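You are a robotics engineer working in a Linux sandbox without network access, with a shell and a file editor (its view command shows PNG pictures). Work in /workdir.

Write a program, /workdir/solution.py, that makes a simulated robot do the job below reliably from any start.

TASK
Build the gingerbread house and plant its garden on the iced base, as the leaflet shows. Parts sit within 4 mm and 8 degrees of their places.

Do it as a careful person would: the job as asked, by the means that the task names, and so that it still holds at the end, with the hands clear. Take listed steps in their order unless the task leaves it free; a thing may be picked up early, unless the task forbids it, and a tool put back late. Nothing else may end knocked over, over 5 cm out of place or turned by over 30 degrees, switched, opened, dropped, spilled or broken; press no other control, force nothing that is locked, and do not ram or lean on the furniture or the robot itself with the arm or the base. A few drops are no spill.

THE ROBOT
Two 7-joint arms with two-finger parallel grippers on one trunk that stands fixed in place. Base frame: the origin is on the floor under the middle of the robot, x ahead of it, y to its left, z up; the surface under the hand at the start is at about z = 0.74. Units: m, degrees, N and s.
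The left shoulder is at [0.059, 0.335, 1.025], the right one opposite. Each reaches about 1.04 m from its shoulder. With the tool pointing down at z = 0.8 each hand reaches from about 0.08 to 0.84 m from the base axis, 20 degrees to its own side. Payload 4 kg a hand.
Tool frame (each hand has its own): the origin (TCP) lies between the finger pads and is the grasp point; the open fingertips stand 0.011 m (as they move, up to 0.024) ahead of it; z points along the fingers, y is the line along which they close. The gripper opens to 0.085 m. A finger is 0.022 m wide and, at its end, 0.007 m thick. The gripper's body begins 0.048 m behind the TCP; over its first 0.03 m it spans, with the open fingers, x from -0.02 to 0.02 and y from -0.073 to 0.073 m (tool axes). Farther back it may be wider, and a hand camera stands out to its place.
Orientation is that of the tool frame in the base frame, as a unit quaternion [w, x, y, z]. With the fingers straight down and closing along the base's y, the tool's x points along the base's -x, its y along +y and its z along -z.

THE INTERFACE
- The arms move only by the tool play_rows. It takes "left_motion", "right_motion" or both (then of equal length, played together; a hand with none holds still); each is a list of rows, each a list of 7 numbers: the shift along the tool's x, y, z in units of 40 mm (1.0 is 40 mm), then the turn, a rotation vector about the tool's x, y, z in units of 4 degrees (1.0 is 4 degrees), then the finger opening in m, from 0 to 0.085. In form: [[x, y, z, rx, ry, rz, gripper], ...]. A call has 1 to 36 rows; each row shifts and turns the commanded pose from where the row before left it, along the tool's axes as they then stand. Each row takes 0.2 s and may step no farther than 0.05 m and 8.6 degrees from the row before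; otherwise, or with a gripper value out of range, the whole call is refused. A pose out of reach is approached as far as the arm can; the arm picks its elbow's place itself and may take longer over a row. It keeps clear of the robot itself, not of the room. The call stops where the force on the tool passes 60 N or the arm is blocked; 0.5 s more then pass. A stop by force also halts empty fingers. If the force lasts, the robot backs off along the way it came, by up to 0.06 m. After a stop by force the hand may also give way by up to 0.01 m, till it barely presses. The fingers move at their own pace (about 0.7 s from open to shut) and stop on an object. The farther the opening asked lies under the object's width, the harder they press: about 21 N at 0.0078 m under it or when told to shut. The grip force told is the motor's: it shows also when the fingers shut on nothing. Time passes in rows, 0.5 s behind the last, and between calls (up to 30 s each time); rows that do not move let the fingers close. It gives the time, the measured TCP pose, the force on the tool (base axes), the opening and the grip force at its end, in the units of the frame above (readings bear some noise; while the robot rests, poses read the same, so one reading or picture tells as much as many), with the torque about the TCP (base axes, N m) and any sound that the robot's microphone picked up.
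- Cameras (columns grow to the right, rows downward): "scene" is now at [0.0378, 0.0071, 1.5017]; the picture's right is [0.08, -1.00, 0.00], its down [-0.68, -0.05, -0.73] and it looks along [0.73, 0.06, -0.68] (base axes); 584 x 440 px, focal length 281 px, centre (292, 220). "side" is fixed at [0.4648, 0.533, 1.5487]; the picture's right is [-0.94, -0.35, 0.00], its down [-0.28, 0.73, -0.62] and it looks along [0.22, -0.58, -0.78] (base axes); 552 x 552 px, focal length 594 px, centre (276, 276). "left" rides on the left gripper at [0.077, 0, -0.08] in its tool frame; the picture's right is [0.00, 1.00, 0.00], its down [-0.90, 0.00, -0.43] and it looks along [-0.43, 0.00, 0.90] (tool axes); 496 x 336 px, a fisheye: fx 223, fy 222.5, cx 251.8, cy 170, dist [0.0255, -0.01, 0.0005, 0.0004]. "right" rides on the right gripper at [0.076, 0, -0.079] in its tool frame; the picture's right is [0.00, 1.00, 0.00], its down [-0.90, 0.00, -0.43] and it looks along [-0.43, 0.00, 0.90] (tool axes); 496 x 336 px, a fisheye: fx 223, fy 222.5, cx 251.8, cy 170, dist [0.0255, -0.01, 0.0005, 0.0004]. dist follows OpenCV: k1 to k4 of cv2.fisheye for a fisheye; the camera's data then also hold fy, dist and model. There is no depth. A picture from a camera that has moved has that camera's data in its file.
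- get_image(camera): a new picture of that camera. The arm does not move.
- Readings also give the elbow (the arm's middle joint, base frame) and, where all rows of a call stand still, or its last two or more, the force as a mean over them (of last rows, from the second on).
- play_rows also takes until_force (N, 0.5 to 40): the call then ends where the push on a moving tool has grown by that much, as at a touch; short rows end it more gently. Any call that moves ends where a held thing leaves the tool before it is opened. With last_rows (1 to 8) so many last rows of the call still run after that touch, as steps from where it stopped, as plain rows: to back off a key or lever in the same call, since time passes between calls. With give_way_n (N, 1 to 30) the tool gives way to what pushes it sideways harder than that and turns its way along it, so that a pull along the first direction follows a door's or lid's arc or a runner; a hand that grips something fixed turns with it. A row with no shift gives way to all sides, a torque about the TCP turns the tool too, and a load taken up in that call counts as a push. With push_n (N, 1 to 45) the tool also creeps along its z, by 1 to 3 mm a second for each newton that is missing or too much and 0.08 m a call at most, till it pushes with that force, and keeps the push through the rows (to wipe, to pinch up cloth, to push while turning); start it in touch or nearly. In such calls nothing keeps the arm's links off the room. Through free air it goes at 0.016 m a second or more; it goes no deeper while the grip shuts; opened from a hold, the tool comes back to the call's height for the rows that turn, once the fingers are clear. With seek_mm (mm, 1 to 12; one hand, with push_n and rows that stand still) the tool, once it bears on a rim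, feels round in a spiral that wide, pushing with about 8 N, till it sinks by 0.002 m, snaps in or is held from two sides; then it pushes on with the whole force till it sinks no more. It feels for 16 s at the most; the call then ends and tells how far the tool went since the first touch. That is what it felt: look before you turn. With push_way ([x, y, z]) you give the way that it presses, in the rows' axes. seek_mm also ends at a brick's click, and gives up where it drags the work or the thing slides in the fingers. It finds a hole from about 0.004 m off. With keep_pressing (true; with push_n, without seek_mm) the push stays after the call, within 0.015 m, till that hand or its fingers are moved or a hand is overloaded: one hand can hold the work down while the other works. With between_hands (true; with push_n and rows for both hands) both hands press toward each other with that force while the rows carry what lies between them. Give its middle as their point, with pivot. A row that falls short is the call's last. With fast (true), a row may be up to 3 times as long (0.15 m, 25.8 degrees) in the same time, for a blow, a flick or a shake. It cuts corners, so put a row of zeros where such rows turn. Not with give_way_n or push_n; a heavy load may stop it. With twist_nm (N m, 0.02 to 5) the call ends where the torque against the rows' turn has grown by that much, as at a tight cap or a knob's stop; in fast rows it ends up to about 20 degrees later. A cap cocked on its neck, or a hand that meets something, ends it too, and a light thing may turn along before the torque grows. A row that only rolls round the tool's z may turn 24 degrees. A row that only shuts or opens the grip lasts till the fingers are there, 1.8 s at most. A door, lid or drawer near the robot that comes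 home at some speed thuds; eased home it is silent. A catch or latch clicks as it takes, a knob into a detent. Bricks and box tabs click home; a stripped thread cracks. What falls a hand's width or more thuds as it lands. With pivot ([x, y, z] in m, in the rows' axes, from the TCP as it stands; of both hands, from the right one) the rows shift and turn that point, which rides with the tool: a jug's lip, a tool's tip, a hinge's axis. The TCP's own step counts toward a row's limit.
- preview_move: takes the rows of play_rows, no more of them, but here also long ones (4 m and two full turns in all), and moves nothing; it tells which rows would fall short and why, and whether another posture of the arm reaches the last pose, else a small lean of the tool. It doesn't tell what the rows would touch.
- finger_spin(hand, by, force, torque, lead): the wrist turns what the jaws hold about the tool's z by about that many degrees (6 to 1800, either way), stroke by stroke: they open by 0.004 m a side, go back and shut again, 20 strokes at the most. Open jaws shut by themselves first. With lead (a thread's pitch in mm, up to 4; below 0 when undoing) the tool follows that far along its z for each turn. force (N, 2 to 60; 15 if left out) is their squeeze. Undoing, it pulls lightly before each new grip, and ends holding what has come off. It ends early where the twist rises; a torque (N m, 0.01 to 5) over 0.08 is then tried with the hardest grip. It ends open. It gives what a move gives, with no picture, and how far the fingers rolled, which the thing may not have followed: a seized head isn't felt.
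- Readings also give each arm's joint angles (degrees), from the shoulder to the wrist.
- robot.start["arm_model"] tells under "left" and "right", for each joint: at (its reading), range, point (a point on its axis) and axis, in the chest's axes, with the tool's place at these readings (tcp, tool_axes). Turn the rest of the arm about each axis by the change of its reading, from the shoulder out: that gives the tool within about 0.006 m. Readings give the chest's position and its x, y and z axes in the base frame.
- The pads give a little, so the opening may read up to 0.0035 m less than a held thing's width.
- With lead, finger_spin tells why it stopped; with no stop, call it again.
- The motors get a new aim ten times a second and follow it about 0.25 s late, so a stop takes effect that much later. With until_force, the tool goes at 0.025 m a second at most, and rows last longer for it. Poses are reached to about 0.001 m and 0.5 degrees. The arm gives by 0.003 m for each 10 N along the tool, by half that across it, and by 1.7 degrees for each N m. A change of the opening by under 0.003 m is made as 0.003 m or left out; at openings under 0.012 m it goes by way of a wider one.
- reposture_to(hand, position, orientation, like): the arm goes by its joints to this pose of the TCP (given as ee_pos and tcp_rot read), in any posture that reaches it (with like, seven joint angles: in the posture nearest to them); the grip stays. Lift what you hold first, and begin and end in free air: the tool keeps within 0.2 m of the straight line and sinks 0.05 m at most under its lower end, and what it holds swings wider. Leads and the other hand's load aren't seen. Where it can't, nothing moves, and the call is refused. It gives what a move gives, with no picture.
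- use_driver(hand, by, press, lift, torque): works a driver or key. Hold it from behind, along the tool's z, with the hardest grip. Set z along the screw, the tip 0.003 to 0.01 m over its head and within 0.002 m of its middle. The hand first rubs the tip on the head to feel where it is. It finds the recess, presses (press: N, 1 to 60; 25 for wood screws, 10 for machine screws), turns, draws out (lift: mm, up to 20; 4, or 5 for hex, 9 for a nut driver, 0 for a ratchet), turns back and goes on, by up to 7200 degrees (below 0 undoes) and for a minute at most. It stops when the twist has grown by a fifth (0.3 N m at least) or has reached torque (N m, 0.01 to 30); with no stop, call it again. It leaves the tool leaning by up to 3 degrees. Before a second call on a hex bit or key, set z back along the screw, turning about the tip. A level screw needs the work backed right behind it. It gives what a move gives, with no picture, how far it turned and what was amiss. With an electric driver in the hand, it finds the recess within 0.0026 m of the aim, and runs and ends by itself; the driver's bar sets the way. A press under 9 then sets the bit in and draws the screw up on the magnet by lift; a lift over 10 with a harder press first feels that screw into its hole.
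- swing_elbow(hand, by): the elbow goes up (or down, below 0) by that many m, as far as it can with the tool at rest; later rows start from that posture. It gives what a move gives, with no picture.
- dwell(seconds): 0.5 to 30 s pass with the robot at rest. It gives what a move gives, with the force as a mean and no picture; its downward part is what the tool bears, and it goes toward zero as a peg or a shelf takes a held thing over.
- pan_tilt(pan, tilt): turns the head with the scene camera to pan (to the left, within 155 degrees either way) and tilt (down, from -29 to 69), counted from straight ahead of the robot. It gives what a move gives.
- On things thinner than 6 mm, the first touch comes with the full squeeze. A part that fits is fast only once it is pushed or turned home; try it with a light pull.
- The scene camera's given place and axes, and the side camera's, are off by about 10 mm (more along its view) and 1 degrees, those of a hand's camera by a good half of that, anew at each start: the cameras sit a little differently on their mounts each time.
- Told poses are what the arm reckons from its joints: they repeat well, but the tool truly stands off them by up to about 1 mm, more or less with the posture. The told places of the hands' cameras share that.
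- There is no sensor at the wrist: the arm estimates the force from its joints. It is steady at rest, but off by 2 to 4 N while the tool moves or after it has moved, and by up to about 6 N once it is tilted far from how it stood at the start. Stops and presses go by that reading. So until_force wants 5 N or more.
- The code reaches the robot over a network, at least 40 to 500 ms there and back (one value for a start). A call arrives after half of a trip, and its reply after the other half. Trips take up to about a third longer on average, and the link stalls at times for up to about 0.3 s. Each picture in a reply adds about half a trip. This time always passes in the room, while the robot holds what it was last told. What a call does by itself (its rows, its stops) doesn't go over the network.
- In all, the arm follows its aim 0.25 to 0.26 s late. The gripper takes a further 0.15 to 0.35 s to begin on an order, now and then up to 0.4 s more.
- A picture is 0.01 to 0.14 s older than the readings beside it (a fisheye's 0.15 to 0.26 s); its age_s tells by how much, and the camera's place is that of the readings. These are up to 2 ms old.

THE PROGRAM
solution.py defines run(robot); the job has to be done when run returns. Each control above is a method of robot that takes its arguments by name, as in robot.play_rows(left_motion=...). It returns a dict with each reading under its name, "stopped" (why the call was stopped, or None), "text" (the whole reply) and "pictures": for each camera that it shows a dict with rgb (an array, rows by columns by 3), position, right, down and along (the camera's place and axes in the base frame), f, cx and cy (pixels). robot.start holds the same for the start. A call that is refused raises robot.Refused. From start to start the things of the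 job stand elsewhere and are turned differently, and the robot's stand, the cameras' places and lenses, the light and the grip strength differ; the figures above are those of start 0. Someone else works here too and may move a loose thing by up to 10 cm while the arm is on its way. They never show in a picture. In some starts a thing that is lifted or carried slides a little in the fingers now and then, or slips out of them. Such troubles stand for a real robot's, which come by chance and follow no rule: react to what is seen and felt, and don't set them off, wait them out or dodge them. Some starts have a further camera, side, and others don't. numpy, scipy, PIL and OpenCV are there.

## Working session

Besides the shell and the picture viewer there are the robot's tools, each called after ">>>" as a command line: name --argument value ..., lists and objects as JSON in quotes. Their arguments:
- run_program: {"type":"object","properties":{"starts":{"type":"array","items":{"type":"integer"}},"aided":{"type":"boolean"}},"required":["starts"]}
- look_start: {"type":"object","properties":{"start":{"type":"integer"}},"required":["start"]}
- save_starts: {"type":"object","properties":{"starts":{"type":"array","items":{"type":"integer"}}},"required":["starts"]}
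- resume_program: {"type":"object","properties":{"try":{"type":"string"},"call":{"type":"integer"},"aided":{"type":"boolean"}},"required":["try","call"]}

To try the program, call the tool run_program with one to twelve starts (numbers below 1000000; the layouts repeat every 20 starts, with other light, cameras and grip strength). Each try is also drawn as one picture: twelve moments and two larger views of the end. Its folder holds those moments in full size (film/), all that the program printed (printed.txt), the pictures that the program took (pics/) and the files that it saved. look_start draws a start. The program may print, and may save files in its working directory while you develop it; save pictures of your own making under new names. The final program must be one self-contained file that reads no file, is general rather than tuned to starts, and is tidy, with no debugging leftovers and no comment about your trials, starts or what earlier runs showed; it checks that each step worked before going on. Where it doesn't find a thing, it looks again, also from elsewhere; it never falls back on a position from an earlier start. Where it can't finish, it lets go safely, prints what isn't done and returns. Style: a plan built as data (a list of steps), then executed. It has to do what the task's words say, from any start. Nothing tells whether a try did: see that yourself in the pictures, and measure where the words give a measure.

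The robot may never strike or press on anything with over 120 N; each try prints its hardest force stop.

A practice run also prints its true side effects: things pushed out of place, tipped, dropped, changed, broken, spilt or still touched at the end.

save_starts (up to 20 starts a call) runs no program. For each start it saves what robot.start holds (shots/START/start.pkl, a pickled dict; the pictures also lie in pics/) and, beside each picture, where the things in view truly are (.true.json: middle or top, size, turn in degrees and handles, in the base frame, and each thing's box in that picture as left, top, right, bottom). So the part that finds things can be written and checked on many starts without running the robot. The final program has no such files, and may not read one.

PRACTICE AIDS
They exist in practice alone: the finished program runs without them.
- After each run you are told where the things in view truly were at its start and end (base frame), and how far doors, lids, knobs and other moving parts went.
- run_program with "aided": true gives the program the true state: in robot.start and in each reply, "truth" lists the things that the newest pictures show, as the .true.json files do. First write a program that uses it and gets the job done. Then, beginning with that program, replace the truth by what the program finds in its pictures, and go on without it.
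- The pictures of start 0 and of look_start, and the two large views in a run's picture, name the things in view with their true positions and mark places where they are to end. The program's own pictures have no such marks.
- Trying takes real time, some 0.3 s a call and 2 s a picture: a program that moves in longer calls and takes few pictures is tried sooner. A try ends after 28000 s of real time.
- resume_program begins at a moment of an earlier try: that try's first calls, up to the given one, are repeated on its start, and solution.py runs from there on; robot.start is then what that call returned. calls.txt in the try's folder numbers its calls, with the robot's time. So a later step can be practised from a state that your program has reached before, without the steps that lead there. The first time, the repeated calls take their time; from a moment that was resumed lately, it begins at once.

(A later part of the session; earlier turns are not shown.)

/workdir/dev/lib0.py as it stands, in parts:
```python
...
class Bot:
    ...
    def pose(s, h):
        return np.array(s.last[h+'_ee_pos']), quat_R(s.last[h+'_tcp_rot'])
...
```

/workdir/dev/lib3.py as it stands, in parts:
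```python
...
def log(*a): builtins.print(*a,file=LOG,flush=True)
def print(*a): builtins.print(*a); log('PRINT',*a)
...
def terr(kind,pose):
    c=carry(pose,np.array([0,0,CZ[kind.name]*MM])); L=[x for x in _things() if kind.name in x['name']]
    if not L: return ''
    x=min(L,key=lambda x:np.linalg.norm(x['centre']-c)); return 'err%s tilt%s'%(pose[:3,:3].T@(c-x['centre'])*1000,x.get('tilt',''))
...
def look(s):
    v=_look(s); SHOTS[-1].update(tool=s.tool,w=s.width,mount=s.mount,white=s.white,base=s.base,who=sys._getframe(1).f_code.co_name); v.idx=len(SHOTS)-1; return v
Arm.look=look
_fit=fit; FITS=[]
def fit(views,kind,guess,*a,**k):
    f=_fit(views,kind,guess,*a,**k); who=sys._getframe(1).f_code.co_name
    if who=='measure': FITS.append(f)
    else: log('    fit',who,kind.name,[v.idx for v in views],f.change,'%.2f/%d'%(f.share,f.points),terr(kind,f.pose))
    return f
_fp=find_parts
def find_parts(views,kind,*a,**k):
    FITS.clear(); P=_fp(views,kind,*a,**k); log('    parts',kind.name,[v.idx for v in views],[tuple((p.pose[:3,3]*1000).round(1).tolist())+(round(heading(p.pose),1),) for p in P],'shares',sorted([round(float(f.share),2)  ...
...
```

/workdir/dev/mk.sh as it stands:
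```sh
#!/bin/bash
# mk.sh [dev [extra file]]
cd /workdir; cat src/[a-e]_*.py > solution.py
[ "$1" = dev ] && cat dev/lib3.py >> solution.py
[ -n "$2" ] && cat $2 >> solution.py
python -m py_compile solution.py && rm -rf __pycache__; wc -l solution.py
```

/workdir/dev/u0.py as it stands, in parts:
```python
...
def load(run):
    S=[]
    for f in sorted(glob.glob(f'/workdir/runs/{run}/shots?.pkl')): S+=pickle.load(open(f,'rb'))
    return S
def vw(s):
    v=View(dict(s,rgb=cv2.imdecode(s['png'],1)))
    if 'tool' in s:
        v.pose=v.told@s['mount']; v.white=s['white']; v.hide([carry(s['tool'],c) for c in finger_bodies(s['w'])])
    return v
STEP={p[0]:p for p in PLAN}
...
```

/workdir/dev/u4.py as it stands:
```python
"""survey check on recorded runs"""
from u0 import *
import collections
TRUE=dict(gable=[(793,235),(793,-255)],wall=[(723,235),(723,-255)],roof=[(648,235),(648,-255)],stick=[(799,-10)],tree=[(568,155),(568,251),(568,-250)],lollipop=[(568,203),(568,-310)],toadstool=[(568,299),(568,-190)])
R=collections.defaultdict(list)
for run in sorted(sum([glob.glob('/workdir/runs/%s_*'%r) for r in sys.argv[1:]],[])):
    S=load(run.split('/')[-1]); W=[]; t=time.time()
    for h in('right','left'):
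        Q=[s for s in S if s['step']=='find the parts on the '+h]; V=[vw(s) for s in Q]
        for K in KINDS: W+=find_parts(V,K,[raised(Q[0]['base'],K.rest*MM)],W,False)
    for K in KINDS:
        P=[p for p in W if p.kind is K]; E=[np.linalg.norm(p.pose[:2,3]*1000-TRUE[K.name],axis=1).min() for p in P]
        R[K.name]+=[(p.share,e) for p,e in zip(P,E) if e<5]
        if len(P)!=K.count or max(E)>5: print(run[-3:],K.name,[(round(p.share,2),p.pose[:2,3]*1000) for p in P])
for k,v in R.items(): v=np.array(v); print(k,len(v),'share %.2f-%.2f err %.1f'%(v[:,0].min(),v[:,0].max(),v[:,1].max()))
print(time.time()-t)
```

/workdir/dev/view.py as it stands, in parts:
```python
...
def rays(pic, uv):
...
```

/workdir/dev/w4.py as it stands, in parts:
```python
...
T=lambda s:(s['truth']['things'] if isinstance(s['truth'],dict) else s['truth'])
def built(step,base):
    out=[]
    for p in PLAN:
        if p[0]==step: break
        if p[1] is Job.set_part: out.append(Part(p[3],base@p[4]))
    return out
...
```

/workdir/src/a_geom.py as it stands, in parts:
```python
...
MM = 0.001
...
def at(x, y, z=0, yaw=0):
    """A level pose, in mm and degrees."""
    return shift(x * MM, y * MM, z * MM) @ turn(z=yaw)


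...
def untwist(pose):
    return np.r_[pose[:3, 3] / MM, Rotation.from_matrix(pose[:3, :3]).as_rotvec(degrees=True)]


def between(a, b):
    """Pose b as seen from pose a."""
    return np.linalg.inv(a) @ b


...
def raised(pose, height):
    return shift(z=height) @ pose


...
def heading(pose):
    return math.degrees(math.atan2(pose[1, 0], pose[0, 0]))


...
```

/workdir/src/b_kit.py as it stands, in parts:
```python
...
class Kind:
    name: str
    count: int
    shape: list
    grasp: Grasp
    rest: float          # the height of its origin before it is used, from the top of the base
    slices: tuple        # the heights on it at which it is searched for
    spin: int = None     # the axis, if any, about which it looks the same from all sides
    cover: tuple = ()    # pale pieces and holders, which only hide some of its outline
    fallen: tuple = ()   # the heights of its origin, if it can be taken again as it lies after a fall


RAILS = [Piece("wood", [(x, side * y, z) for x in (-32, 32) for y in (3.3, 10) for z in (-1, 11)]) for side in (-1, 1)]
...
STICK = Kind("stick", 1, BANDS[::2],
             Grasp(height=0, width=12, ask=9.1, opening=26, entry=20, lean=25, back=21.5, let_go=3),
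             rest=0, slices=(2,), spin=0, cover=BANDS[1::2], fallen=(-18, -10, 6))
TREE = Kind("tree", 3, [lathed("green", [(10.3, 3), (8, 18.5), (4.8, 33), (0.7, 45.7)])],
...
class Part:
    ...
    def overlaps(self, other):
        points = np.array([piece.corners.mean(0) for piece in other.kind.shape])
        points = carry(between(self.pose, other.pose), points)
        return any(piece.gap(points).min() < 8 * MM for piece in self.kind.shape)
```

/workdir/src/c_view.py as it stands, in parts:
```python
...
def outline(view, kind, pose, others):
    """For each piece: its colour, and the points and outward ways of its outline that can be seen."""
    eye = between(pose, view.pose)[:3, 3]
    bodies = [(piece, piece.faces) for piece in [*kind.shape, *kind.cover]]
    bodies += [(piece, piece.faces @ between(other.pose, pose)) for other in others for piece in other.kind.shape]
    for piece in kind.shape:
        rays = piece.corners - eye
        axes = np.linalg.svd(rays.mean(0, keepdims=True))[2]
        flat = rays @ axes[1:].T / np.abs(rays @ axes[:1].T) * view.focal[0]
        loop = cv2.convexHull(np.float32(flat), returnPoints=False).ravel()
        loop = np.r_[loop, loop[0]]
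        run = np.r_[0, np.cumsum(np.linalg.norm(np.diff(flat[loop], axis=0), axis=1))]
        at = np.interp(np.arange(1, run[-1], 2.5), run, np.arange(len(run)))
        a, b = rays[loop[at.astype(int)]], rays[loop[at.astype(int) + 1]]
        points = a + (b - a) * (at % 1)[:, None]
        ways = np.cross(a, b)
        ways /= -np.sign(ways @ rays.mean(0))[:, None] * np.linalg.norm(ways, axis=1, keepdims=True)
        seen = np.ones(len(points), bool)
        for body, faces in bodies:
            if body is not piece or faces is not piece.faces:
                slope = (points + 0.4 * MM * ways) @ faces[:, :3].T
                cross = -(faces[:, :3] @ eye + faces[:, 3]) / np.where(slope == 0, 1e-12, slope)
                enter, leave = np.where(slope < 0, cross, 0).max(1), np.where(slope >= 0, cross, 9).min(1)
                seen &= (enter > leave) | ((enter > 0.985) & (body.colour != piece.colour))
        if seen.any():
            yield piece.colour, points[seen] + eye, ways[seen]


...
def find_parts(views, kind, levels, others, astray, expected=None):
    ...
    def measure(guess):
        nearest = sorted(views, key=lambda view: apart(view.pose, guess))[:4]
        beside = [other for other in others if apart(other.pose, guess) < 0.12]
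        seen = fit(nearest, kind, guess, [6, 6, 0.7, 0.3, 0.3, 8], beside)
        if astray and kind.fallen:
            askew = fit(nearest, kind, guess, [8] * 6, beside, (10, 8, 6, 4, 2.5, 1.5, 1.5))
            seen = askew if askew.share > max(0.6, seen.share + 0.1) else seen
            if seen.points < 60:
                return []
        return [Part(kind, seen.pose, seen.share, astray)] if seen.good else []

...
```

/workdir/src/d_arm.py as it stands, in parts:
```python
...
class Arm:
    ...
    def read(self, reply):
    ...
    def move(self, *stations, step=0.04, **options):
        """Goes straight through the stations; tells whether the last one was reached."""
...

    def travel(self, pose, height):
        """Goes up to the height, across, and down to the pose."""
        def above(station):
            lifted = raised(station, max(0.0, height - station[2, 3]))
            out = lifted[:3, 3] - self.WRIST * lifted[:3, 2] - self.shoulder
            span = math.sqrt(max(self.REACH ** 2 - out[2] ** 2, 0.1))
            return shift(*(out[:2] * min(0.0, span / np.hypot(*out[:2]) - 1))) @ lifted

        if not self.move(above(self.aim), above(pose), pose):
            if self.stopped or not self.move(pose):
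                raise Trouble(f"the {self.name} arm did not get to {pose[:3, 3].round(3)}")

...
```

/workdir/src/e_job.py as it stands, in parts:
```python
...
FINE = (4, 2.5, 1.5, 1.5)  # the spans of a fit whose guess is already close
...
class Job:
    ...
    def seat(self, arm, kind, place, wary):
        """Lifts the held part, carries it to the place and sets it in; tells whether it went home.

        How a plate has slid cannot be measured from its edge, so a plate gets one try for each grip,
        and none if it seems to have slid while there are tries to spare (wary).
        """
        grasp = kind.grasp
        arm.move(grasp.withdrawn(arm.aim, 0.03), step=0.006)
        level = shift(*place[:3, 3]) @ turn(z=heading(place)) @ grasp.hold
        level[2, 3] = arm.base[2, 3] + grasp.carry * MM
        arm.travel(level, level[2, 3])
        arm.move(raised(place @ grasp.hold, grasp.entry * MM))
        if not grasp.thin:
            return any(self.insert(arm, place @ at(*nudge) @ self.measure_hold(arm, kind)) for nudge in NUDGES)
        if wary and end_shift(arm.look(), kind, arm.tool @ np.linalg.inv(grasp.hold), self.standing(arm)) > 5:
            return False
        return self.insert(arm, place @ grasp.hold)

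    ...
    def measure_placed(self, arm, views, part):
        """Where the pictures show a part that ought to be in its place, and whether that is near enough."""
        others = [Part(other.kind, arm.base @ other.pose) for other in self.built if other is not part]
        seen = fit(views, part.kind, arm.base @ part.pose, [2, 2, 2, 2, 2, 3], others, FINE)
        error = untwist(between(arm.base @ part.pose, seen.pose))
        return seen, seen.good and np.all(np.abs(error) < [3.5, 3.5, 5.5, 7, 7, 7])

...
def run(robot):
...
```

```bash
cd /workdir; python - <<'E'
def sub(f,a,b):
    s=open(f).read(); assert s.count(a)==1,(f,a,s.count(a)); open(f,'w').write(s.replace(a,b))
f='src/b_kit.py'
sub(f,"""    fallen: tuple = ()   # the heights of its origin, if it can be taken again as it lies after a fall
""","""    fallen: tuple = ()   # the heights of its origin, if it can be taken again as it lies after a fall
    echoes: tuple = ()   # the shifts along its x after which it looks nearly the same
""")
sub(f,"fallen=(-18, -10, 6))","fallen=(-18, -10, 6), echoes=(-20, 20))")
sub(f,"back=21.5, let_go=3),","back=21.5, let_go=3, carry=142),")
sub(f,".min() < 8 * MM",".min() < 3 * MM")
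f='src/c_view.py'
sub(f,'''def find_parts(''','''def best_fit(views, kind, guess, *settings):
    """Like fit, but makes sure that a striped part has not been matched a stripe off."""
    seen = fit(views, kind, guess, *settings)
    rivals = [fit(views, kind, seen.pose @ at(x, 0), *settings) for x in kind.echoes]
    return max([seen, *rivals], key=lambda other: other.share + 0.04 * (other is seen))


def find_parts(''')
sub(f,"seen = fit(nearest,","seen = best_fit(nearest,")
sub(f,"askew = fit(nearest,","askew = best_fit(nearest,")
sub('src/e_job.py',"seen = fit(views, part.kind, arm.base @ part.pose,","seen = best_fit(views, part.kind, arm.base @ part.pose,")
sub('dev/lib3.py',"""who=sys._getframe(1).f_code.co_name
""","""who=sys._getframe(1).f_code.co_name
    if who=='best_fit': return f
""")
sub('dev/lib3.py',"_fp=find_parts","""_bf=best_fit
def best_fit(views,kind,guess,*a):
    f=_bf(views,kind,guess,*a); who=sys._getframe(1).f_code.co_name
    if who=='measure': FITS.append(f)
    else: log('    fit',who,kind.name,[v.idx for v in views],untwist(between(guess,f.pose)),'%.2f/%d'%(f.share,f.points),terr(kind,f.pose))
    return f
_fp=find_parts""")
E
python --version; cat > dev/w8.py <<'E'
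from u0 import *
import re
from w4 import built,T
from multiprocessing import Pool
def one(run):
    S=load(run); out=[]; P=STEP['peppermint stick on the ridge'][4]
    for l in open(f'/workdir/runs/{run}/log.txt'):
        m=re.match(r'\s+fit measure_placed stick (\[[^\]]*\])',l)
        if not m: continue
        idx=eval(m.group(1)); s=S[idx[-1]]; V=[vw(S[i]) for i in idx]; b=s['base']; O=[o for o in built(s['step'],b) if o.kind is not STICK]
        t=[t for t in T(s) if 'stick' in t['name']][0]; a=([2,2,2,2,2,3],O,FINE)
        f=fit(V,STICK,b@P,*a); r=[fit(V,STICK,f.pose@at(x,0),*a).share for x in (-20,20)]; off=np.linalg.norm(t['centre']-(b@P)[:3,3])*1000
        x=''
        if 5<off<60: x=[((p.pose[:3,3]-t['centre'])*1000,round(heading(p.pose)),round(p.share,2)) for p in find_parts(V,STICK,[b@P],O,True,best_fit(V,STICK,b@P,*a).pose)]
        out.append((off,run,len(idx),round(f.share,2),round(max(r)-f.share,2),x))
    return out
if __name__=='__main__':
    runs=[d.split('/')[-1] for r in sys.argv[1:] for d in sorted(glob.glob('/workdir/runs/%s_*'%r))]
    R=sum(Pool(2).map(one,runs),[])
    print('in place: share',sorted(float(r[3]) for r in R if r[0]<=5)[:6],'rival lead',sorted(float(r[4]) for r in R if r[0]<=5)[::-1][:6],len(R))
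    for r in R:
        if 5<r[0]<60: print('%.0f'%r[0],*r[1:])
E
cd dev; time python w8.py 025 027 028 034;  python u4.py 028 029 033
```

```text
Python 3.13.15
in place: share [0.69, 0.72, 0.73, 0.74, 0.74, 0.77] rival lead [-0.08, -0.1, -0.11, -0.12, -0.13, -0.13] 29
6 027_start110 2 0.78 -0.07 [(array([ 0.9, -0.1, -0.3]), 179, np.float64(0.82))]
6 027_start110 5 0.79 -0.13 [(array([ 0.6,  0.2, -0.6]), 179, np.float64(0.81))]
13 034_start127 2 0.52 0.27 [(array([ 0.3, -0.0, -1.8]), -171, np.float64(0.79))]
13 034_start127 5 0.61 0.11 [(array([-0.0,  0.0, -1.0]), -171, np.float64(0.76))]
19 034_start127 2 0.74 0.1 [(array([ 0.2, -0.4, -0.3]), -180, np.float64(0.85))]
18 034_start127 6 0.58 0.1 [(array([-0.1, -0.6, -0.1]), -179, np.float64(0.72))]
gable 32 share 0.78-0.87 err 2.6
wall 32 share 0.81-0.93 err 2.2
roof 32 share 0.73-0.93 err 1.9
stick 16 share 0.55-0.74 err 2.4
tree 48 share 0.85-1.00 err 1.4
lollipop 32 share 0.89-1.00 err 1.4
toadstool 32 share 0.74-0.91 err 1.4
6.375133037567139
real	0m23.413s
user	0m39.865s
sys	0m1.099s
```

```bash
cd /workdir; python - <<'E'
def sub(f,a,b):
    s=open(f).read(); assert s.count(a)==1,(f,a,s.count(a)); open(f,'w').write(s.replace(a,b))
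sub('src/d_arm.py','''    def travel(self, pose, height):
        """Goes up to the height, across, and down to the pose."""''','''    def travel(self, pose, height, via=None):
        """Goes up to the height, across to above the pose (or above via), and down to the pose."""''')
sub('src/d_arm.py',"above(pose), pose):","above(pose if via is None else via), pose):")
sub('src/e_job.py','''        level[2, 3] = arm.base[2, 3] + grasp.carry * MM
        arm.travel(level, level[2, 3])
        arm.move(raised(place @ grasp.hold, grasp.entry * MM))
''','''        arm.travel(raised(place @ grasp.hold, grasp.entry * MM), arm.base[2, 3] + grasp.carry * MM, via=level)
''')
sub('src/e_job.py',"Lifts the held part, carries it to the place","Lifts the held part, carries it level to the place")
sub('src/c_view.py','''        at = np.interp(np.arange(1, run[-1], 2.5), run, np.arange(len(run)))
        a, b = rays[loop[at.astype(int)]], rays[loop[at.astype(int) + 1]]
        points = a + (b - a) * (at % 1)[:, None]
''','''        marks = np.interp(np.arange(1, lengths[-1], 2.5), lengths, np.arange(len(lengths)))
        a, b = rays[loop[marks.astype(int)]], rays[loop[marks.astype(int) + 1]]
        points = a + (b - a) * (marks % 1)[:, None]
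''')
sub('src/c_view.py',"        run = np.r_[0,","        lengths = np.r_[0,")
s=open('src/a_geom.py').read()
open('src/a_geom.py','w').write('''"""Builds the gingerbread house and plants its garden on the iced base.

Each hand camera is calibrated on the holes in the base. The parts are found by their colours and outlines,
taken with a light grip, lowered into their seats by touch and looked at again before the next step.
"""
'''+s)
E
dev/mk.sh; awk 'length>120' solution.py | wc -l; python -m pyflakes solution.py 2>&1 | head; python -m pycodestyle --max-line-length=120 solution.py 2>&1 | head; python - <<'E'
import re,ast
s=open('/workdir/solution.py').read()
print([m.start() and s[:m.start()].count('\n')+1 for m in re.finditer(r'\n\n\n\n',s)])
names=[n.name for n in ast.walk(ast.parse(s)) if isinstance(n,(ast.FunctionDef,ast.ClassDef))]+re.findall(r'^([A-Z_]+) =',s,re.M)
print([n for n in names if len(re.findall(r'\b'+n+r'\b',s))<2])
for m in re.finditer(r'^# -{20,}.*',s,re.M): print(repr(s[m.start()-4:m.start()]),m.group(0)[64:],repr(s[m.end():m.end()+3]))
E
```

```text
1066 solution.py
0
python3.13: No module named pyflakes
python3.13: No module named pycodestyle
[562, 747]
['run']
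'"\n\n\n' -- poses (4 x 4 matrices) '\n\nd'
'e\n\n\n' -- the kit (mm unless scaled by MM) '\n\nT'
'e)\n\n' -- pictures '\n\n#'
')\n\n\n' -- the iced base '\n\nd'
')\n\n\n' -- finding and measuring parts '\n\nS'
'\n\n\n\n' -- one arm '\n\nL'
'\n\n\n\n' -- the job '\n\nH'
')\n\n\n' -- the plan '\n\nd'
```

```bash
cd /workdir; python - <<'E'
import glob
for i,f in enumerate(sorted(glob.glob('src/[a-e]_*.py'))):
    s=open(f).read().strip('\n')+'\n'; open(f,'w').write(('\n\n' if i else '')+s)
E
dev/mk.sh; cp solution.py dev/sol_v2.py
```

```text
1065 solution.py
```

>>> run_program --starts '[130,131,132,133,134,135,136,137,138,139]'

```text
start 130: the program ran to its end; ended at 1142 s after 815 calls; force stops 0; side effects: none; picture: runs/035_start130/film.png
truly, at the start (base frame, m): gingerbread wall middle [0.723, 0.235, 0.773], turned -90.0 degrees; gingerbread gable middle [0.793, 0.235, 0.792], turned -90.0 degrees; gingerbread roof middle [0.648, 0.235, 0.759], turned 0.0 degrees; gingerbread wall middle [0.723, -0.255, 0.773], turned -90.0 degrees; gingerbread gable middle [0.793, -0.255, 0.792], turned -90.0 degrees; gingerbread roof middle [0.648, -0.255, 0.759], turned 0.0 degrees; peppermint stick middle [0.799, -0.01, 0.764], turned 0.0 degrees; sugar tree middle [0.568, 0.155, 0.78], turned -90.0 degrees; sugar tree middle [0.568, 0.251, 0.78], turned -90.0 degrees; sugar tree middle [0.568, -0.25, 0.78], turned -90.0 degrees; orange lollipop middle [0.568, 0.203, 0.78], turned -90.0 degrees; orange lollipop middle [0.568, -0.31, 0.78], turned -90.0 degrees; red toadstool middle [0.568, 0.299, 0.771], turned -90.0 degrees; red toadstool middle [0.568, -0.19, 0.771], turned -90.0 degrees; iced base middle [0.653, -0.01, 0.759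], turned -90.0 degrees; green work board middle [0.683, -0.01, 0.752], turned -90.0 degrees
truly, at the end (base frame, m): gingerbread wall middle [0.653, 0.03, 0.789], turned -180.0 degrees; gingerbread gable middle [0.613, -0.01, 0.808], turned -90.0 degrees; gingerbread roof middle [0.654, 0.025, 0.842], turned 90.0 degrees; gingerbread wall middle [0.653, -0.05, 0.789], turned 0.0 degrees; gingerbread gable middle [0.694, -0.01, 0.808], turned -90.0 degrees; gingerbread roof middle [0.654, -0.045, 0.842], turned -90.0 degrees; peppermint stick middle [0.653, -0.01, 0.858], turned -90.0 degrees; sugar tree middle [0.653, -0.107, 0.78], turned -90.0 degrees; sugar tree middle [0.713, 0.086, 0.78], turned -90.0 degrees; sugar tree middle [0.713, -0.108, 0.78], turned -90.0 degrees; orange lollipop middle [0.575, 0.02, 0.78], turned 180.0 degrees; orange lollipop middle [0.575, -0.04, 0.78], turned 0.0 degrees; red toadstool middle [0.633, 0.086, 0.771], turned -90.0 degrees; red toadstool middle [0.583, -0.101, 0.771], turned -96.0 degrees
Stopped at 'check the whole': not seen in place: wall. Not done: check the whole; take the hands away.

start 131: the program ran to its end; ended at 1106 s after 801 calls; force stops 0; side effects: none; picture: runs/035_start131/film.png
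truly, at the start (base frame, m): gingerbread wall middle [0.723, 0.235, 0.773], turned -90.0 degrees; gingerbread gable middle [0.793, 0.235, 0.792], turned -90.0 degrees; gingerbread roof middle [0.648, 0.235, 0.759], turned 0.0 degrees; gingerbread wall middle [0.723, -0.255, 0.773], turned -90.0 degrees; gingerbread gable middle [0.793, -0.255, 0.792], turned -90.0 degrees; gingerbread roof middle [0.648, -0.255, 0.759], turned 0.0 degrees; peppermint stick middle [0.799, -0.01, 0.764], turned 0.0 degrees; sugar tree middle [0.568, 0.155, 0.78], turned -90.0 degrees; sugar tree middle [0.568, 0.251, 0.78], turned -90.0 degrees; sugar tree middle [0.568, -0.25, 0.78], turned -90.0 degrees; orange lollipop middle [0.568, 0.203, 0.78], turned -90.0 degrees; orange lollipop middle [0.568, -0.31, 0.78], turned -90.0 degrees; red toadstool middle [0.568, 0.299, 0.771], turned -90.0 degrees; red toadstool middle [0.568, -0.19, 0.771], turned -90.0 degrees; iced base middle [0.653, -0.01, 0.759], turned -90.0 degrees; green work board middle [0.683, -0.01, 0.752], turned -90.0 degrees
truly, at the end (base frame, m): gingerbread wall middle [0.653, 0.03, 0.789], turned -180.0 degrees; gingerbread gable middle [0.612, -0.01, 0.808], turned -90.0 degrees; gingerbread roof middle [0.652, 0.025, 0.842], turned 90.0 degrees; gingerbread wall middle [0.653, -0.05, 0.789], turned 0.0 degrees; gingerbread gable middle [0.693, -0.01, 0.808], turned -90.0 degrees; gingerbread roof middle [0.653, -0.045, 0.842], turned -90.0 degrees; peppermint stick middle [0.653, -0.01, 0.858], turned -90.0 degrees; sugar tree middle [0.653, -0.106, 0.78], turned -90.0 degrees; sugar tree middle [0.713, 0.087, 0.78], turned -90.0 degrees; sugar tree middle [0.714, -0.107, 0.78], turned -90.0 degrees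; orange lollipop middle [0.575, 0.019, 0.78], turned -180.0 degrees; orange lollipop middle [0.575, -0.041, 0.78], turned 0.0 degrees; red toadstool middle [0.633, 0.086, 0.771], turned -90.0 degrees; red toadstool middle [0.583, -0.101, 0.771], turned -90.0 degrees
Stopped at 'check the whole': not seen in place: wall. Not done: check the whole; take the hands away.

start 132: the program ran to its end; ended at 1256 s after 817 calls; force stops 0; side effects: none; picture: runs/035_start132/film.png
truly, at the start (base frame, m): gingerbread wall middle [0.723, 0.235, 0.773], turned -90.0 degrees; gingerbread gable middle [0.793, 0.235, 0.792], turned -90.0 degrees; gingerbread roof middle [0.648, 0.235, 0.759], turned 0.0 degrees; gingerbread wall middle [0.723, -0.255, 0.773], turned -90.0 degrees; gingerbread gable middle [0.793, -0.255, 0.792], turned -90.0 degrees; gingerbread roof middle [0.648, -0.255, 0.759], turned 0.0 degrees; peppermint stick middle [0.799, -0.01, 0.764], turned 0.0 degrees; sugar tree middle [0.568, 0.155, 0.78], turned -90.0 degrees; sugar tree middle [0.568, 0.251, 0.78], turned -90.0 degrees; sugar tree middle [0.568, -0.25, 0.78], turned -90.0 degrees; orange lollipop middle [0.568, 0.203, 0.78], turned -90.0 degrees; orange lollipop middle [0.568, -0.31, 0.78], turned -90.0 degrees; red toadstool middle [0.568, 0.299, 0.771], turned -90.0 degrees; red toadstool middle [0.568, -0.19, 0.771], turned -90.0 degrees; iced base middle [0.653, -0.01, 0.759], turned -90.0 degrees; green work board middle [0.683, -0.01, 0.752], turned -90.0 degrees
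truly, at the end (base frame, m): gingerbread wall middle [0.653, 0.03, 0.789], turned 180.0 degrees; gingerbread gable middle [0.613, -0.01, 0.808], turned -90.0 degrees; gingerbread roof middle [0.653, 0.025, 0.842], turned 90.0 degrees; gingerbread wall middle [0.653, -0.05, 0.789], turned 0.0 degrees; gingerbread gable middle [0.693, -0.01, 0.808], turned -90.0 degrees; gingerbread roof middle [0.654, -0.045, 0.842], turned -90.0 degrees; peppermint stick middle [0.653, -0.01, 0.859], turned -90.0 degrees; sugar tree middle [0.653, -0.107, 0.78], turned -90.0 degrees; sugar tree middle [0.713, 0.087, 0.78], turned -90.0 degrees; sugar tree middle [0.713, -0.107, 0.78], turned -90.0 degrees; orange lollipop middle [0.576, 0.02, 0.78], turned -180.0 degrees; orange lollipop middle [0.575, -0.04, 0.78], turned 0.0 degrees; red toadstool middle [0.632, 0.087, 0.771], turned -90.0 degrees; red toadstool middle [0.582, -0.1, 0.771], turned -90.0 degrees
The house is built and the garden planted.

start 133: the program ran to its end; ended at 1168 s after 792 calls; force stops 0; side effects: none; picture: runs/035_start133/film.png
truly, at the start (base frame, m): gingerbread wall middle [0.723, 0.235, 0.773], turned -90.0 degrees; gingerbread gable middle [0.793, 0.235, 0.792], turned -90.0 degrees; gingerbread roof middle [0.648, 0.235, 0.759], turned 0.0 degrees; gingerbread wall middle [0.723, -0.255, 0.773], turned -90.0 degrees; gingerbread gable middle [0.793, -0.255, 0.792], turned -90.0 degrees; gingerbread roof middle [0.648, -0.255, 0.759], turned 0.0 degrees; peppermint stick middle [0.799, -0.01, 0.764], turned 0.0 degrees; sugar tree middle [0.568, 0.155, 0.78], turned -90.0 degrees; sugar tree middle [0.568, 0.251, 0.78], turned -90.0 degrees; sugar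 tree middle [0.568, -0.25, 0.78], turned -90.0 degrees; orange lollipop middle [0.568, 0.203, 0.78], turned -90.0 degrees; orange lollipop middle [0.568, -0.31, 0.78], turned -90.0 degrees; red toadstool middle [0.568, 0.299, 0.771], turned -90.0 degrees; red toadstool middle [0.568, -0.19, 0.771], turned -90.0 degrees; iced base middle [0.653, -0.01, 0.759], turned -90.0 degrees; green work board middle [0.683, -0.01, 0.752], turned -90.0 degrees
truly, at the end (base frame, m): gingerbread wall middle [0.653, 0.03, 0.789], turned 179.0 degrees; gingerbread gable middle [0.613, -0.009, 0.808], turned -90.0 degrees; gingerbread roof middle [0.653, 0.025, 0.842], turned 89.0 degrees; gingerbread wall middle [0.653, -0.05, 0.789], turned -1.0 degrees; gingerbread gable middle [0.693, -0.011, 0.808], turned -90.0 degrees; gingerbread roof middle [0.654, -0.045, 0.842], turned -91.0 degrees; peppermint stick middle [0.653, -0.01, 0.859], turned -91.0 degrees; sugar tree middle [0.653, -0.107, 0.78], turned -90.0 degrees; sugar tree middle [0.713, 0.086, 0.78], turned -90.0 degrees; sugar tree middle [0.713, -0.107, 0.78], turned -90.0 degrees; orange lollipop middle [0.575, 0.019, 0.78], turned 180.0 degrees; orange lollipop middle [0.575, -0.04, 0.78], turned 0.0 degrees; red toadstool middle [0.632, 0.086, 0.771], turned -90.0 degrees; red toadstool middle [0.583, -0.1, 0.771], turned -98.0 degrees
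The house is built and the garden planted.

start 134: the program ran to its end; ended at 1339 s after 886 calls; force stops 0; side effects: none; picture: runs/035_start134/film.png
truly, at the start (base frame, m): gingerbread wall middle [0.723, 0.235, 0.773], turned -90.0 degrees; gingerbread gable middle [0.793, 0.235, 0.792], turned -90.0 degrees; gingerbread roof middle [0.648, 0.235, 0.759], turned 0.0 degrees; gingerbread wall middle [0.723, -0.255, 0.773], turned -90.0 degrees; gingerbread gable middle [0.793, -0.255, 0.792], turned -90.0 degrees; gingerbread roof middle [0.648, -0.255, 0.759], turned 0.0 degrees; peppermint stick middle [0.799, -0.01, 0.764], turned 0.0 degrees; sugar tree middle [0.568, 0.155, 0.78], turned -90.0 degrees; sugar tree middle [0.568, 0.251, 0.78], turned -90.0 degrees; sugar tree middle [0.568, -0.25, 0.78], turned -90.0 degrees; orange lollipop middle [0.568, 0.203, 0.78], turned -90.0 degrees; orange lollipop middle [0.568, -0.31, 0.78], turned -90.0 degrees; red toadstool middle [0.568, 0.299, 0.771], turned -90.0 degrees; red toadstool middle [0.568, -0.19, 0.771], turned -90.0 degrees; iced base middle [0.653, -0.01, 0.759], turned -90.0 degrees; green work board middle [0.683, -0.01, 0.752], turned -90.0 degrees
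truly, at the end (base frame, m): gingerbread wall middle [0.653, 0.03, 0.789], turned -180.0 degrees; gingerbread gable middle [0.613, -0.011, 0.808], turned -90.0 degrees; gingerbread roof middle [0.653, 0.024, 0.842], turned 90.0 degrees; gingerbread wall middle [0.653, -0.05, 0.789], turned 0.0 degrees; gingerbread gable middle [0.693, -0.01, 0.808], turned -90.0 degrees; gingerbread roof middle [0.653, -0.046, 0.842], turned -90.0 degrees; peppermint stick middle [0.653, -0.011, 0.858], turned -90.0 degrees; sugar tree middle [0.653, -0.107, 0.78], turned -90.0 degrees; sugar tree middle [0.714, 0.086, 0.78], turned -82.0 degrees; sugar tree middle [0.713, -0.107, 0.78], turned -90.0 degrees; orange lollipop middle [0.575, 0.019, 0.78], turned -172.0 degrees; orange lollipop middle [0.575, -0.04, 0.78], turned 6.0 degrees; red toadstool middle [0.633, 0.087, 0.771], turned -90.0 degrees; red toadstool middle [0.583, -0.1, 0.771], turned -90.0 degrees
The house is built and the garden planted.

start 135: the program ran to its end; ended at 1152 s after 806 calls; force stops 0; side effects: none; picture: runs/035_start135/film.png
truly, at the start (base frame, m): gingerbread wall middle [0.723, 0.235, 0.773], turned -90.0 degrees; gingerbread gable middle [0.793, 0.235, 0.792], turned -90.0 degrees; gingerbread roof middle [0.648, 0.235, 0.759], turned 0.0 degrees; gingerbread wall middle [0.723, -0.255, 0.773], turned -90.0 degrees; gingerbread gable middle [0.793, -0.255, 0.792], turned -90.0 degrees; gingerbread roof middle [0.648, -0.255, 0.759], turned 0.0 degrees; peppermint stick middle [0.799, -0.01, 0.764], turned 0.0 degrees; sugar tree middle [0.568, 0.155, 0.78], turned -90.0 degrees; sugar tree middle [0.568, 0.251, 0.78], turned -90.0 degrees;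 sugar tree middle [0.568, -0.25, 0.78], turned -90.0 degrees; orange lollipop middle [0.568, 0.203, 0.78], turned -90.0 degrees; orange lollipop middle [0.568, -0.31, 0.78], turned -90.0 degrees; red toadstool middle [0.568, 0.299, 0.771], turned -90.0 degrees; red toadstool middle [0.568, -0.19, 0.771], turned -90.0 degrees; iced base middle [0.653, -0.01, 0.759], turned -90.0 degrees; green work board middle [0.683, -0.01, 0.752], turned -90.0 degrees
truly, at the end (base frame, m): gingerbread wall middle [0.653, 0.03, 0.789], turned 180.0 degrees; gingerbread gable middle [0.613, -0.01, 0.808], turned -90.0 degrees; gingerbread roof middle [0.653, 0.025, 0.842], turned 90.0 degrees; gingerbread wall middle [0.653, -0.05, 0.789], turned 0.0 degrees; gingerbread gable middle [0.693, -0.01, 0.808], turned -90.0 degrees; gingerbread roof middle [0.653, -0.045, 0.842], turned -90.0 degrees; peppermint stick middle [0.654, -0.01, 0.858], turned -90.0 degrees; sugar tree middle [0.654, -0.106, 0.78], turned -90.0 degrees; sugar tree middle [0.713, 0.087, 0.78], turned -90.0 degrees; sugar tree middle [0.713, -0.107, 0.78], turned -90.0 degrees; orange lollipop middle [0.575, 0.021, 0.78], turned 180.0 degrees; orange lollipop middle [0.575, -0.041, 0.78], turned 0.0 degrees; red toadstool middle [0.633, 0.087, 0.771], turned -90.0 degrees; red toadstool middle [0.583, -0.099, 0.771], turned -90.0 degrees
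The house is built and the garden planted.

start 136: the program ran to its end; ended at 95 s after 57 calls; force stops 0; side effects: none; picture: runs/035_start136/film.png
truly, at the start (base frame, m): gingerbread wall middle [0.723, 0.235, 0.773], turned -90.0 degrees; gingerbread gable middle [0.793, 0.235, 0.792], turned -90.0 degrees; gingerbread roof middle [0.648, 0.235, 0.759], turned 0.0 degrees; gingerbread wall middle [0.723, -0.255, 0.773], turned -90.0 degrees; gingerbread gable middle [0.793, -0.255, 0.792], turned -90.0 degrees; gingerbread roof middle [0.648, -0.255, 0.759], turned 0.0 degrees; peppermint stick middle [0.799, -0.01, 0.764], turned 0.0 degrees; sugar tree middle [0.568, 0.155, 0.78], turned -90.0 degrees; sugar tree middle [0.568, 0.251, 0.78], turned -90.0 degrees; sugar tree middle [0.568, -0.25, 0.78], turned -90.0 degrees; orange lollipop middle [0.568, 0.203, 0.78], turned -90.0 degrees; orange lollipop middle [0.568, -0.31, 0.78], turned -90.0 degrees; red toadstool middle [0.568, 0.299, 0.771], turned -90.0 degrees; red toadstool middle [0.568, -0.19, 0.771], turned -90.0 degrees; iced base middle [0.653, -0.01, 0.759], turned -90.0 degrees; green work board middle [0.683, -0.01, 0.752], turned -90.0 degrees
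truly, at the end (base frame, m): gingerbread wall middle [0.723, 0.235, 0.773], turned -90.0 degrees; gingerbread gable middle [0.793, 0.235, 0.792], turned -90.0 degrees; gingerbread roof middle [0.648, 0.235, 0.759], turned 0.0 degrees; gingerbread wall middle [0.723, -0.255, 0.773], turned -90.0 degrees; gingerbread gable middle [0.793, -0.255, 0.792], turned -90.0 degrees; gingerbread roof middle [0.648, -0.255, 0.759], turned 0.0 degrees; peppermint stick middle [0.799, -0.01, 0.764], turned 0.0 degrees; sugar tree middle [0.568, 0.155, 0.78], turned -90.0 degrees; sugar tree middle [0.568, 0.251, 0.78], turned -90.0 degrees; sugar tree middle [0.568, -0.25, 0.78], turned -90.0 degrees; orange lollipop middle [0.568, 0.203, 0.78], turned -90.0 degrees; orange lollipop middle [0.568, -0.31, 0.78], turned -90.0 degrees; red toadstool middle [0.568, 0.299, 0.771], turned -90.0 degrees; red toadstool middle [0.568, -0.19, 0.771], turned -90.0 degrees
Stopped at 'measure the base with the left hand': the left arm did not get to [ 0.68  -0.005  0.925]. Not done: measure the base with the left hand; find the parts on the left; left wall; right wall; back gable; front gable; left roof; right roof; peppermint stick on the ridge; first tree; second tree; third tree; right lollipop; left lollipop; left toadstool; right toadstool; check the whole; take the hands away.

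start 137: the program ran to its end; ended at 1003 s after 713 calls; force stops 0; side effects: none; picture: runs/035_start137/film.png
truly, at the start (base frame, m): gingerbread wall middle [0.723, 0.235, 0.773], turned -90.0 degrees; gingerbread gable middle [0.793, 0.235, 0.792], turned -90.0 degrees; gingerbread roof middle [0.648, 0.235, 0.759], turned 0.0 degrees; gingerbread wall middle [0.723, -0.255, 0.773], turned -90.0 degrees; gingerbread gable middle [0.793, -0.255, 0.792], turned -90.0 degrees; gingerbread roof middle [0.648, -0.255, 0.759], turned 0.0 degrees; peppermint stick middle [0.799, -0.01, 0.764], turned 0.0 degrees; sugar tree middle [0.568, 0.155, 0.78], turned -90.0 degrees; sugar tree middle [0.568, 0.251, 0.78], turned -90.0 degrees; sugar tree middle [0.568, -0.25, 0.78], turned -90.0 degrees; orange lollipop middle [0.568, 0.203, 0.78], turned -90.0 degrees; orange lollipop middle [0.568, -0.31, 0.78], turned -90.0 degrees; red toadstool middle [0.568, 0.299, 0.771], turned -90.0 degrees; red toadstool middle [0.568, -0.19, 0.771], turned -90.0 degrees; iced base middle [0.653, -0.01, 0.759], turned -90.0 degrees; green work board middle [0.683, -0.01, 0.752], turned -90.0 degrees
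truly, at the end (base frame, m): gingerbread wall middle [0.653, 0.03, 0.789], turned 180.0 degrees; gingerbread gable middle [0.613, -0.009, 0.808], turned -90.0 degrees; gingerbread roof middle [0.653, 0.025, 0.842], turned 89.0 degrees; gingerbread wall middle [0.653, -0.05, 0.789], turned 0.0 degrees; gingerbread gable middle [0.693, -0.01, 0.808], turned -90.0 degrees; gingerbread roof middle [0.653, -0.045, 0.842], turned -91.0 degrees; peppermint stick middle [0.653, -0.01, 0.859], turned -91.0 degrees; sugar tree middle [0.713, -0.107, 0.78], turned -90.0 degrees; sugar tree middle [0.713, 0.087, 0.78], turned -90.0 degrees; sugar tree middle [0.658, -0.156, 0.757], turned -20.0 degrees; orange lollipop middle [0.568, 0.203, 0.78], turned -90.0 degrees; orange lollipop middle [0.568, -0.31, 0.78], turned -90.0 degrees; red toadstool middle [0.568, 0.299, 0.771], turned -90.0 degrees; red toadstool middle [0.568, -0.19, 0.771], turned -90.0 degrees
The tree slipped out of the fingers; looking for it.
Stopped at 'third tree': no tree is to be found within the right arm's reach. Not done: third tree; right lollipop; left lollipop; left toadstool; right toadstool; check the whole; take the hands away.

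start 138: the program ran to its end; ended at 640 s after 395 calls; force stops 0; side effects: none; picture: runs/035_start138/film.png
truly, at the start (base frame, m): gingerbread wall middle [0.723, 0.235, 0.773], turned -90.0 degrees; gingerbread gable middle [0.793, 0.235, 0.792], turned -90.0 degrees; gingerbread roof middle [0.648, 0.235, 0.759], turned 0.0 degrees; gingerbread wall middle [0.723, -0.255, 0.773], turned -90.0 degrees; gingerbread gable middle [0.793, -0.255, 0.792], turned -90.0 degrees; gingerbread roof middle [0.648, -0.255, 0.759], turned 0.0 degrees; peppermint stick middle [0.799, -0.01, 0.764], turned 0.0 degrees; sugar tree middle [0.568, 0.155, 0.78], turned -90.0 degrees; sugar tree middle [0.568, 0.251, 0.78], turned -90.0 degrees; sugar tree middle [0.568, -0.25, 0.78], turned -90.0 degrees; orange lollipop middle [0.568, 0.203, 0.78], turned -90.0 degrees; orange lollipop middle [0.568, -0.31, 0.78], turned -90.0 degrees; red toadstool middle [0.568, 0.299, 0.771], turned -90.0 degrees; red toadstool middle [0.568, -0.19, 0.771], turned -90.0 degrees; iced base middle [0.653, -0.01, 0.759], turned -90.0 degrees; green work board middle [0.683, -0.01, 0.752], turned -90.0 degrees
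truly, at the end (base frame, m): gingerbread wall middle [0.653, 0.03, 0.789], turned 180.0 degrees; gingerbread gable middle [0.613, -0.011, 0.808], turned -90.0 degrees; gingerbread roof middle [0.652, 0.024, 0.842], turned 90.0 degrees; gingerbread wall middle [0.653, -0.05, 0.789], turned 0.0 degrees; gingerbread gable middle [0.693, -0.011, 0.808], turned -90.0 degrees; gingerbread roof middle [0.652, -0.046, 0.842], turned -90.0 degrees; peppermint stick middle [0.799, -0.01, 0.764], turned 0.0 degrees; sugar tree middle [0.568, 0.155, 0.78], turned -90.0 degrees; sugar tree middle [0.568, 0.251, 0.78], turned -90.0 degrees; sugar tree middle [0.568, -0.25, 0.78], turned -90.0 degrees; orange lollipop middle [0.568, 0.203, 0.78], turned -90.0 degrees; orange lollipop middle [0.568, -0.31, 0.78], turned -90.0 degrees; red toadstool middle [0.568, 0.299, 0.771], turned -90.0 degrees; red toadstool middle [0.568, -0.19, 0.771], turned -90.0 degrees
Stopped at 'peppermint stick on the ridge': the right arm did not get to [ 0.736 -0.02   0.889]. Not done: peppermint stick on the ridge; first tree; second tree; third tree; right lollipop; left lollipop; left toadstool; right toadstool; check the whole; take the hands away.

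start 139: the program ran to its end; ended at 1556 s after 849 calls; force stops 0; side effects: none; picture: runs/035_start139/film.png
truly, at the start (base frame, m): gingerbread wall middle [0.723, 0.235, 0.773], turned -90.0 degrees; gingerbread gable middle [0.793, 0.235, 0.792], turned -90.0 degrees; gingerbread roof middle [0.648, 0.235, 0.759], turned 0.0 degrees; gingerbread wall middle [0.723, -0.255, 0.773], turned -90.0 degrees; gingerbread gable middle [0.793, -0.255, 0.792], turned -90.0 degrees; gingerbread roof middle [0.648, -0.255, 0.759], turned 0.0 degrees; peppermint stick middle [0.799, -0.01, 0.764], turned 0.0 degrees; sugar tree middle [0.568, 0.155, 0.78], turned -90.0 degrees; sugar tree middle [0.568, 0.251, 0.78], turned -90.0 degrees; sugar tree middle [0.568, -0.25, 0.78], turned -90.0 degrees; orange lollipop middle [0.568, 0.203, 0.78], turned -90.0 degrees; orange lollipop middle [0.568, -0.31, 0.78], turned -90.0 degrees; red toadstool middle [0.568, 0.299, 0.771], turned -90.0 degrees; red toadstool middle [0.568, -0.19, 0.771], turned -90.0 degrees; iced base middle [0.653, -0.01, 0.759], turned -90.0 degrees; green work board middle [0.683, -0.01, 0.752], turned -90.0 degrees
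truly, at the end (base frame, m): gingerbread wall middle [0.653, 0.03, 0.789], turned 180.0 degrees; gingerbread gable middle [0.613, -0.01, 0.808], turned -90.0 degrees; gingerbread roof middle [0.653, 0.024, 0.842], turned 90.0 degrees; gingerbread wall middle [0.653, -0.05, 0.789], turned -1.0 degrees; gingerbread gable middle [0.693, -0.011, 0.808], turned -90.0 degrees; gingerbread roof middle [0.652, -0.046, 0.842], turned -90.0 degrees; peppermint stick middle [0.653, -0.011, 0.858], turned -90.0 degrees; sugar tree middle [0.653, -0.107, 0.78], turned -98.0 degrees; sugar tree middle [0.712, 0.086, 0.78], turned -90.0 degrees; sugar tree middle [0.712, -0.107, 0.78], turned -90.0 degrees; orange lollipop middle [0.575, 0.02, 0.78], turned 173.0 degrees; orange lollipop middle [0.575, -0.04, 0.78], turned 0.0 degrees; red toadstool middle [0.632, 0.086, 0.771], turned -90.0 degrees; red toadstool middle [0.582, -0.1, 0.771], turned -90.0 degrees
The toadstool slipped out of the fingers; looking for it.
The house is built and the garden planted.
```

```bash
cd /workdir
tail -8 runs/035_start136/calls.txt | tr '\n' ';'; echo; tail -8 runs/035_start138/calls.txt | tr '\n' ';'; ls runs/035_start137 runs/035_start137/pics | head -20; ls runs/035_start137/pics | wc -l; cat > dev/x3.py <<'E'


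def run(robot):
    print(robot.start['text'][:1500])
    for k in range(3):
        r=robot.dwell(seconds=1); print([r[h+'_'+q] for h in ('left','right') for q in ('ee_pos','tcp_rot')])
E
dev/mk.sh x dev/x3.py
```

```text
50 78.4 s dwell;51 78.7 s get_image;52 85.5 s play_rows;53 88.6 s play_rows;54 89.5 s play_rows;55 90.5 s play_rows;56 93.5 s play_rows;57 94.5 s play_rows;
388 629.0 s play_rows;389 630.4 s dwell;390 630.8 s get_image;391 633.1 s play_rows;392 634.1 s play_rows;393 635.1 s play_rows;394 636.4 s play_rows;395 640.2 s play_rows;runs/035_start137:
calls.txt
film
film.png
pics
printed.txt
solution.py

runs/035_start137/pics:
000_left.json
000_left.png
000_right.json
000_right.png
000_scene.json
000_scene.png
000_side.json
000_side.png
006_scene.json
006_scene.png
009_right.json
266
1071 solution.py
```

>>> resume_program --try "035_start136" --call 53

```text
start 136: the program ran to its end; ended at 94 s after 3 calls; force stops 0; side effects: none; picture: runs/036_start136/film.png
truly, at the start (base frame, m): gingerbread wall middle [0.723, 0.235, 0.773], turned -90.0 degrees; gingerbread gable middle [0.793, 0.235, 0.792], turned -90.0 degrees; gingerbread roof middle [0.648, 0.235, 0.759], turned 0.0 degrees; gingerbread wall middle [0.723, -0.255, 0.773], turned -90.0 degrees; gingerbread gable middle [0.793, -0.255, 0.792], turned -90.0 degrees; gingerbread roof middle [0.648, -0.255, 0.759], turned 0.0 degrees; peppermint stick middle [0.799, -0.01, 0.764], turned 0.0 degrees; sugar tree middle [0.568, 0.155, 0.78], turned -90.0 degrees; sugar tree middle [0.568, 0.251, 0.78], turned -90.0 degrees; sugar tree middle [0.568, -0.25, 0.78], turned -90.0 degrees; orange lollipop middle [0.568, 0.203, 0.78], turned -90.0 degrees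; orange lollipop middle [0.568, -0.31, 0.78], turned -90.0 degrees; red toadstool middle [0.568, 0.299, 0.771], turned -90.0 degrees; red toadstool middle [0.568, -0.19, 0.771], turned -90.0 degrees; iced base middle [0.653, -0.01, 0.759], turned -90.0 degrees; green work board middle [0.683, -0.01, 0.752], turned -90.0 degrees
truly, at the end (base frame, m): gingerbread wall middle [0.723, 0.235, 0.773], turned -90.0 degrees; gingerbread gable middle [0.793, 0.235, 0.792], turned -90.0 degrees; gingerbread roof middle [0.648, 0.235, 0.759], turned 0.0 degrees; gingerbread wall middle [0.723, -0.255, 0.773], turned -90.0 degrees; gingerbread gable middle [0.793, -0.255, 0.792], turned -90.0 degrees; gingerbread roof middle [0.648, -0.255, 0.759], turned 0.0 degrees; peppermint stick middle [0.799, -0.01, 0.764], turned 0.0 degrees; sugar tree middle [0.568, 0.155, 0.78], turned -90.0 degrees; sugar tree middle [0.568, 0.251, 0.78], turned -90.0 degrees; sugar tree middle [0.568, -0.25, 0.78], turned -90.0 degrees; orange lollipop middle [0.568, 0.203, 0.78], turned -90.0 degrees; orange lollipop middle [0.568, -0.31, 0.78], turned -90.0 degrees; red toadstool middle [0.568, 0.299, 0.771], turned -90.0 degrees; red toadstool middle [0.568, -0.19, 0.771], turned -90.0 degrees; iced base middle [0.653, -0.01, 0.759], turned -90.0 degrees; green work board middle [0.683, -0.01, 0.752], turned -90.0 degrees
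time: 88.6
left_ee_pos: [0.6314, 0.0842, 0.944]
left_tcp_rot: [0.021, -0.001, 1.0, -0.015]
left_ft_force: [-0.9, -0.6, 1.0]
left_wrist_torque: [0.14, -0.23, 0.01]
left_grip_width: 0.0851
left_grip_force: 0.1
left_joint angles: [175.4, -66.5, 93.7, 58.7, 69.0, 96.2, 124.9]
left_elbow: [0.443, 0.349, 1.1979]
left hand out of reach, approached as far as the arm can: row 10 (row 10: joint 1 at its end (1 is at the shoulder); short by 0.027 m and 0.0 degrees)
right_ee_pos: [0.4792, -0.3593, 0.9994]
right_tcp_rot: [0.002, -0.003, 1.0, 0.001]
right_ft_force: [0.9, -0.1, 2.4]
right_wrist_torque: [-0.09, 0.11, 0.07]
right_grip_width: 0.0851
right_grip_force: 0.0
right_joint angles: [-41.6, 27.3, -55.9, 92.8, 23.4, 72.3, 161.8]
right_elbow: [0.1949, -0.461, 1.401]
left joints allow a turn about the tool's z of: [50.0, -300.0]
chest position: [-0.0, -0.0, 1.0247]
chest axes: [[1.0, -0.0001, 0.0], [0.0001, 1.0, 0.0], [0.0, 0.0, 1.0]]
head pan, tilt: [0.1, 48.0]
[[0.6313, 0.0844, 0.944], [0.022, -0.002, 1.0, -0.015], [0.4792, -0.3594, 0.9994], [0.002, -0.003, 1.0, 0.001]]
[[0.6313, 0.0844, 0.9439], [0.022, -0.002, 1.0, -0.015], [0.4792, -0.3593, 0.9994], [0.002, -0.003, 1.0, 0.001]]
[[0.6314, 0.0844, 0.9439], [0.022, -0.002, 1.0, -0.015], [0.4792, -0.3593, 0.9994], [0.001, -0.003, 1.0, 0.001]]
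```

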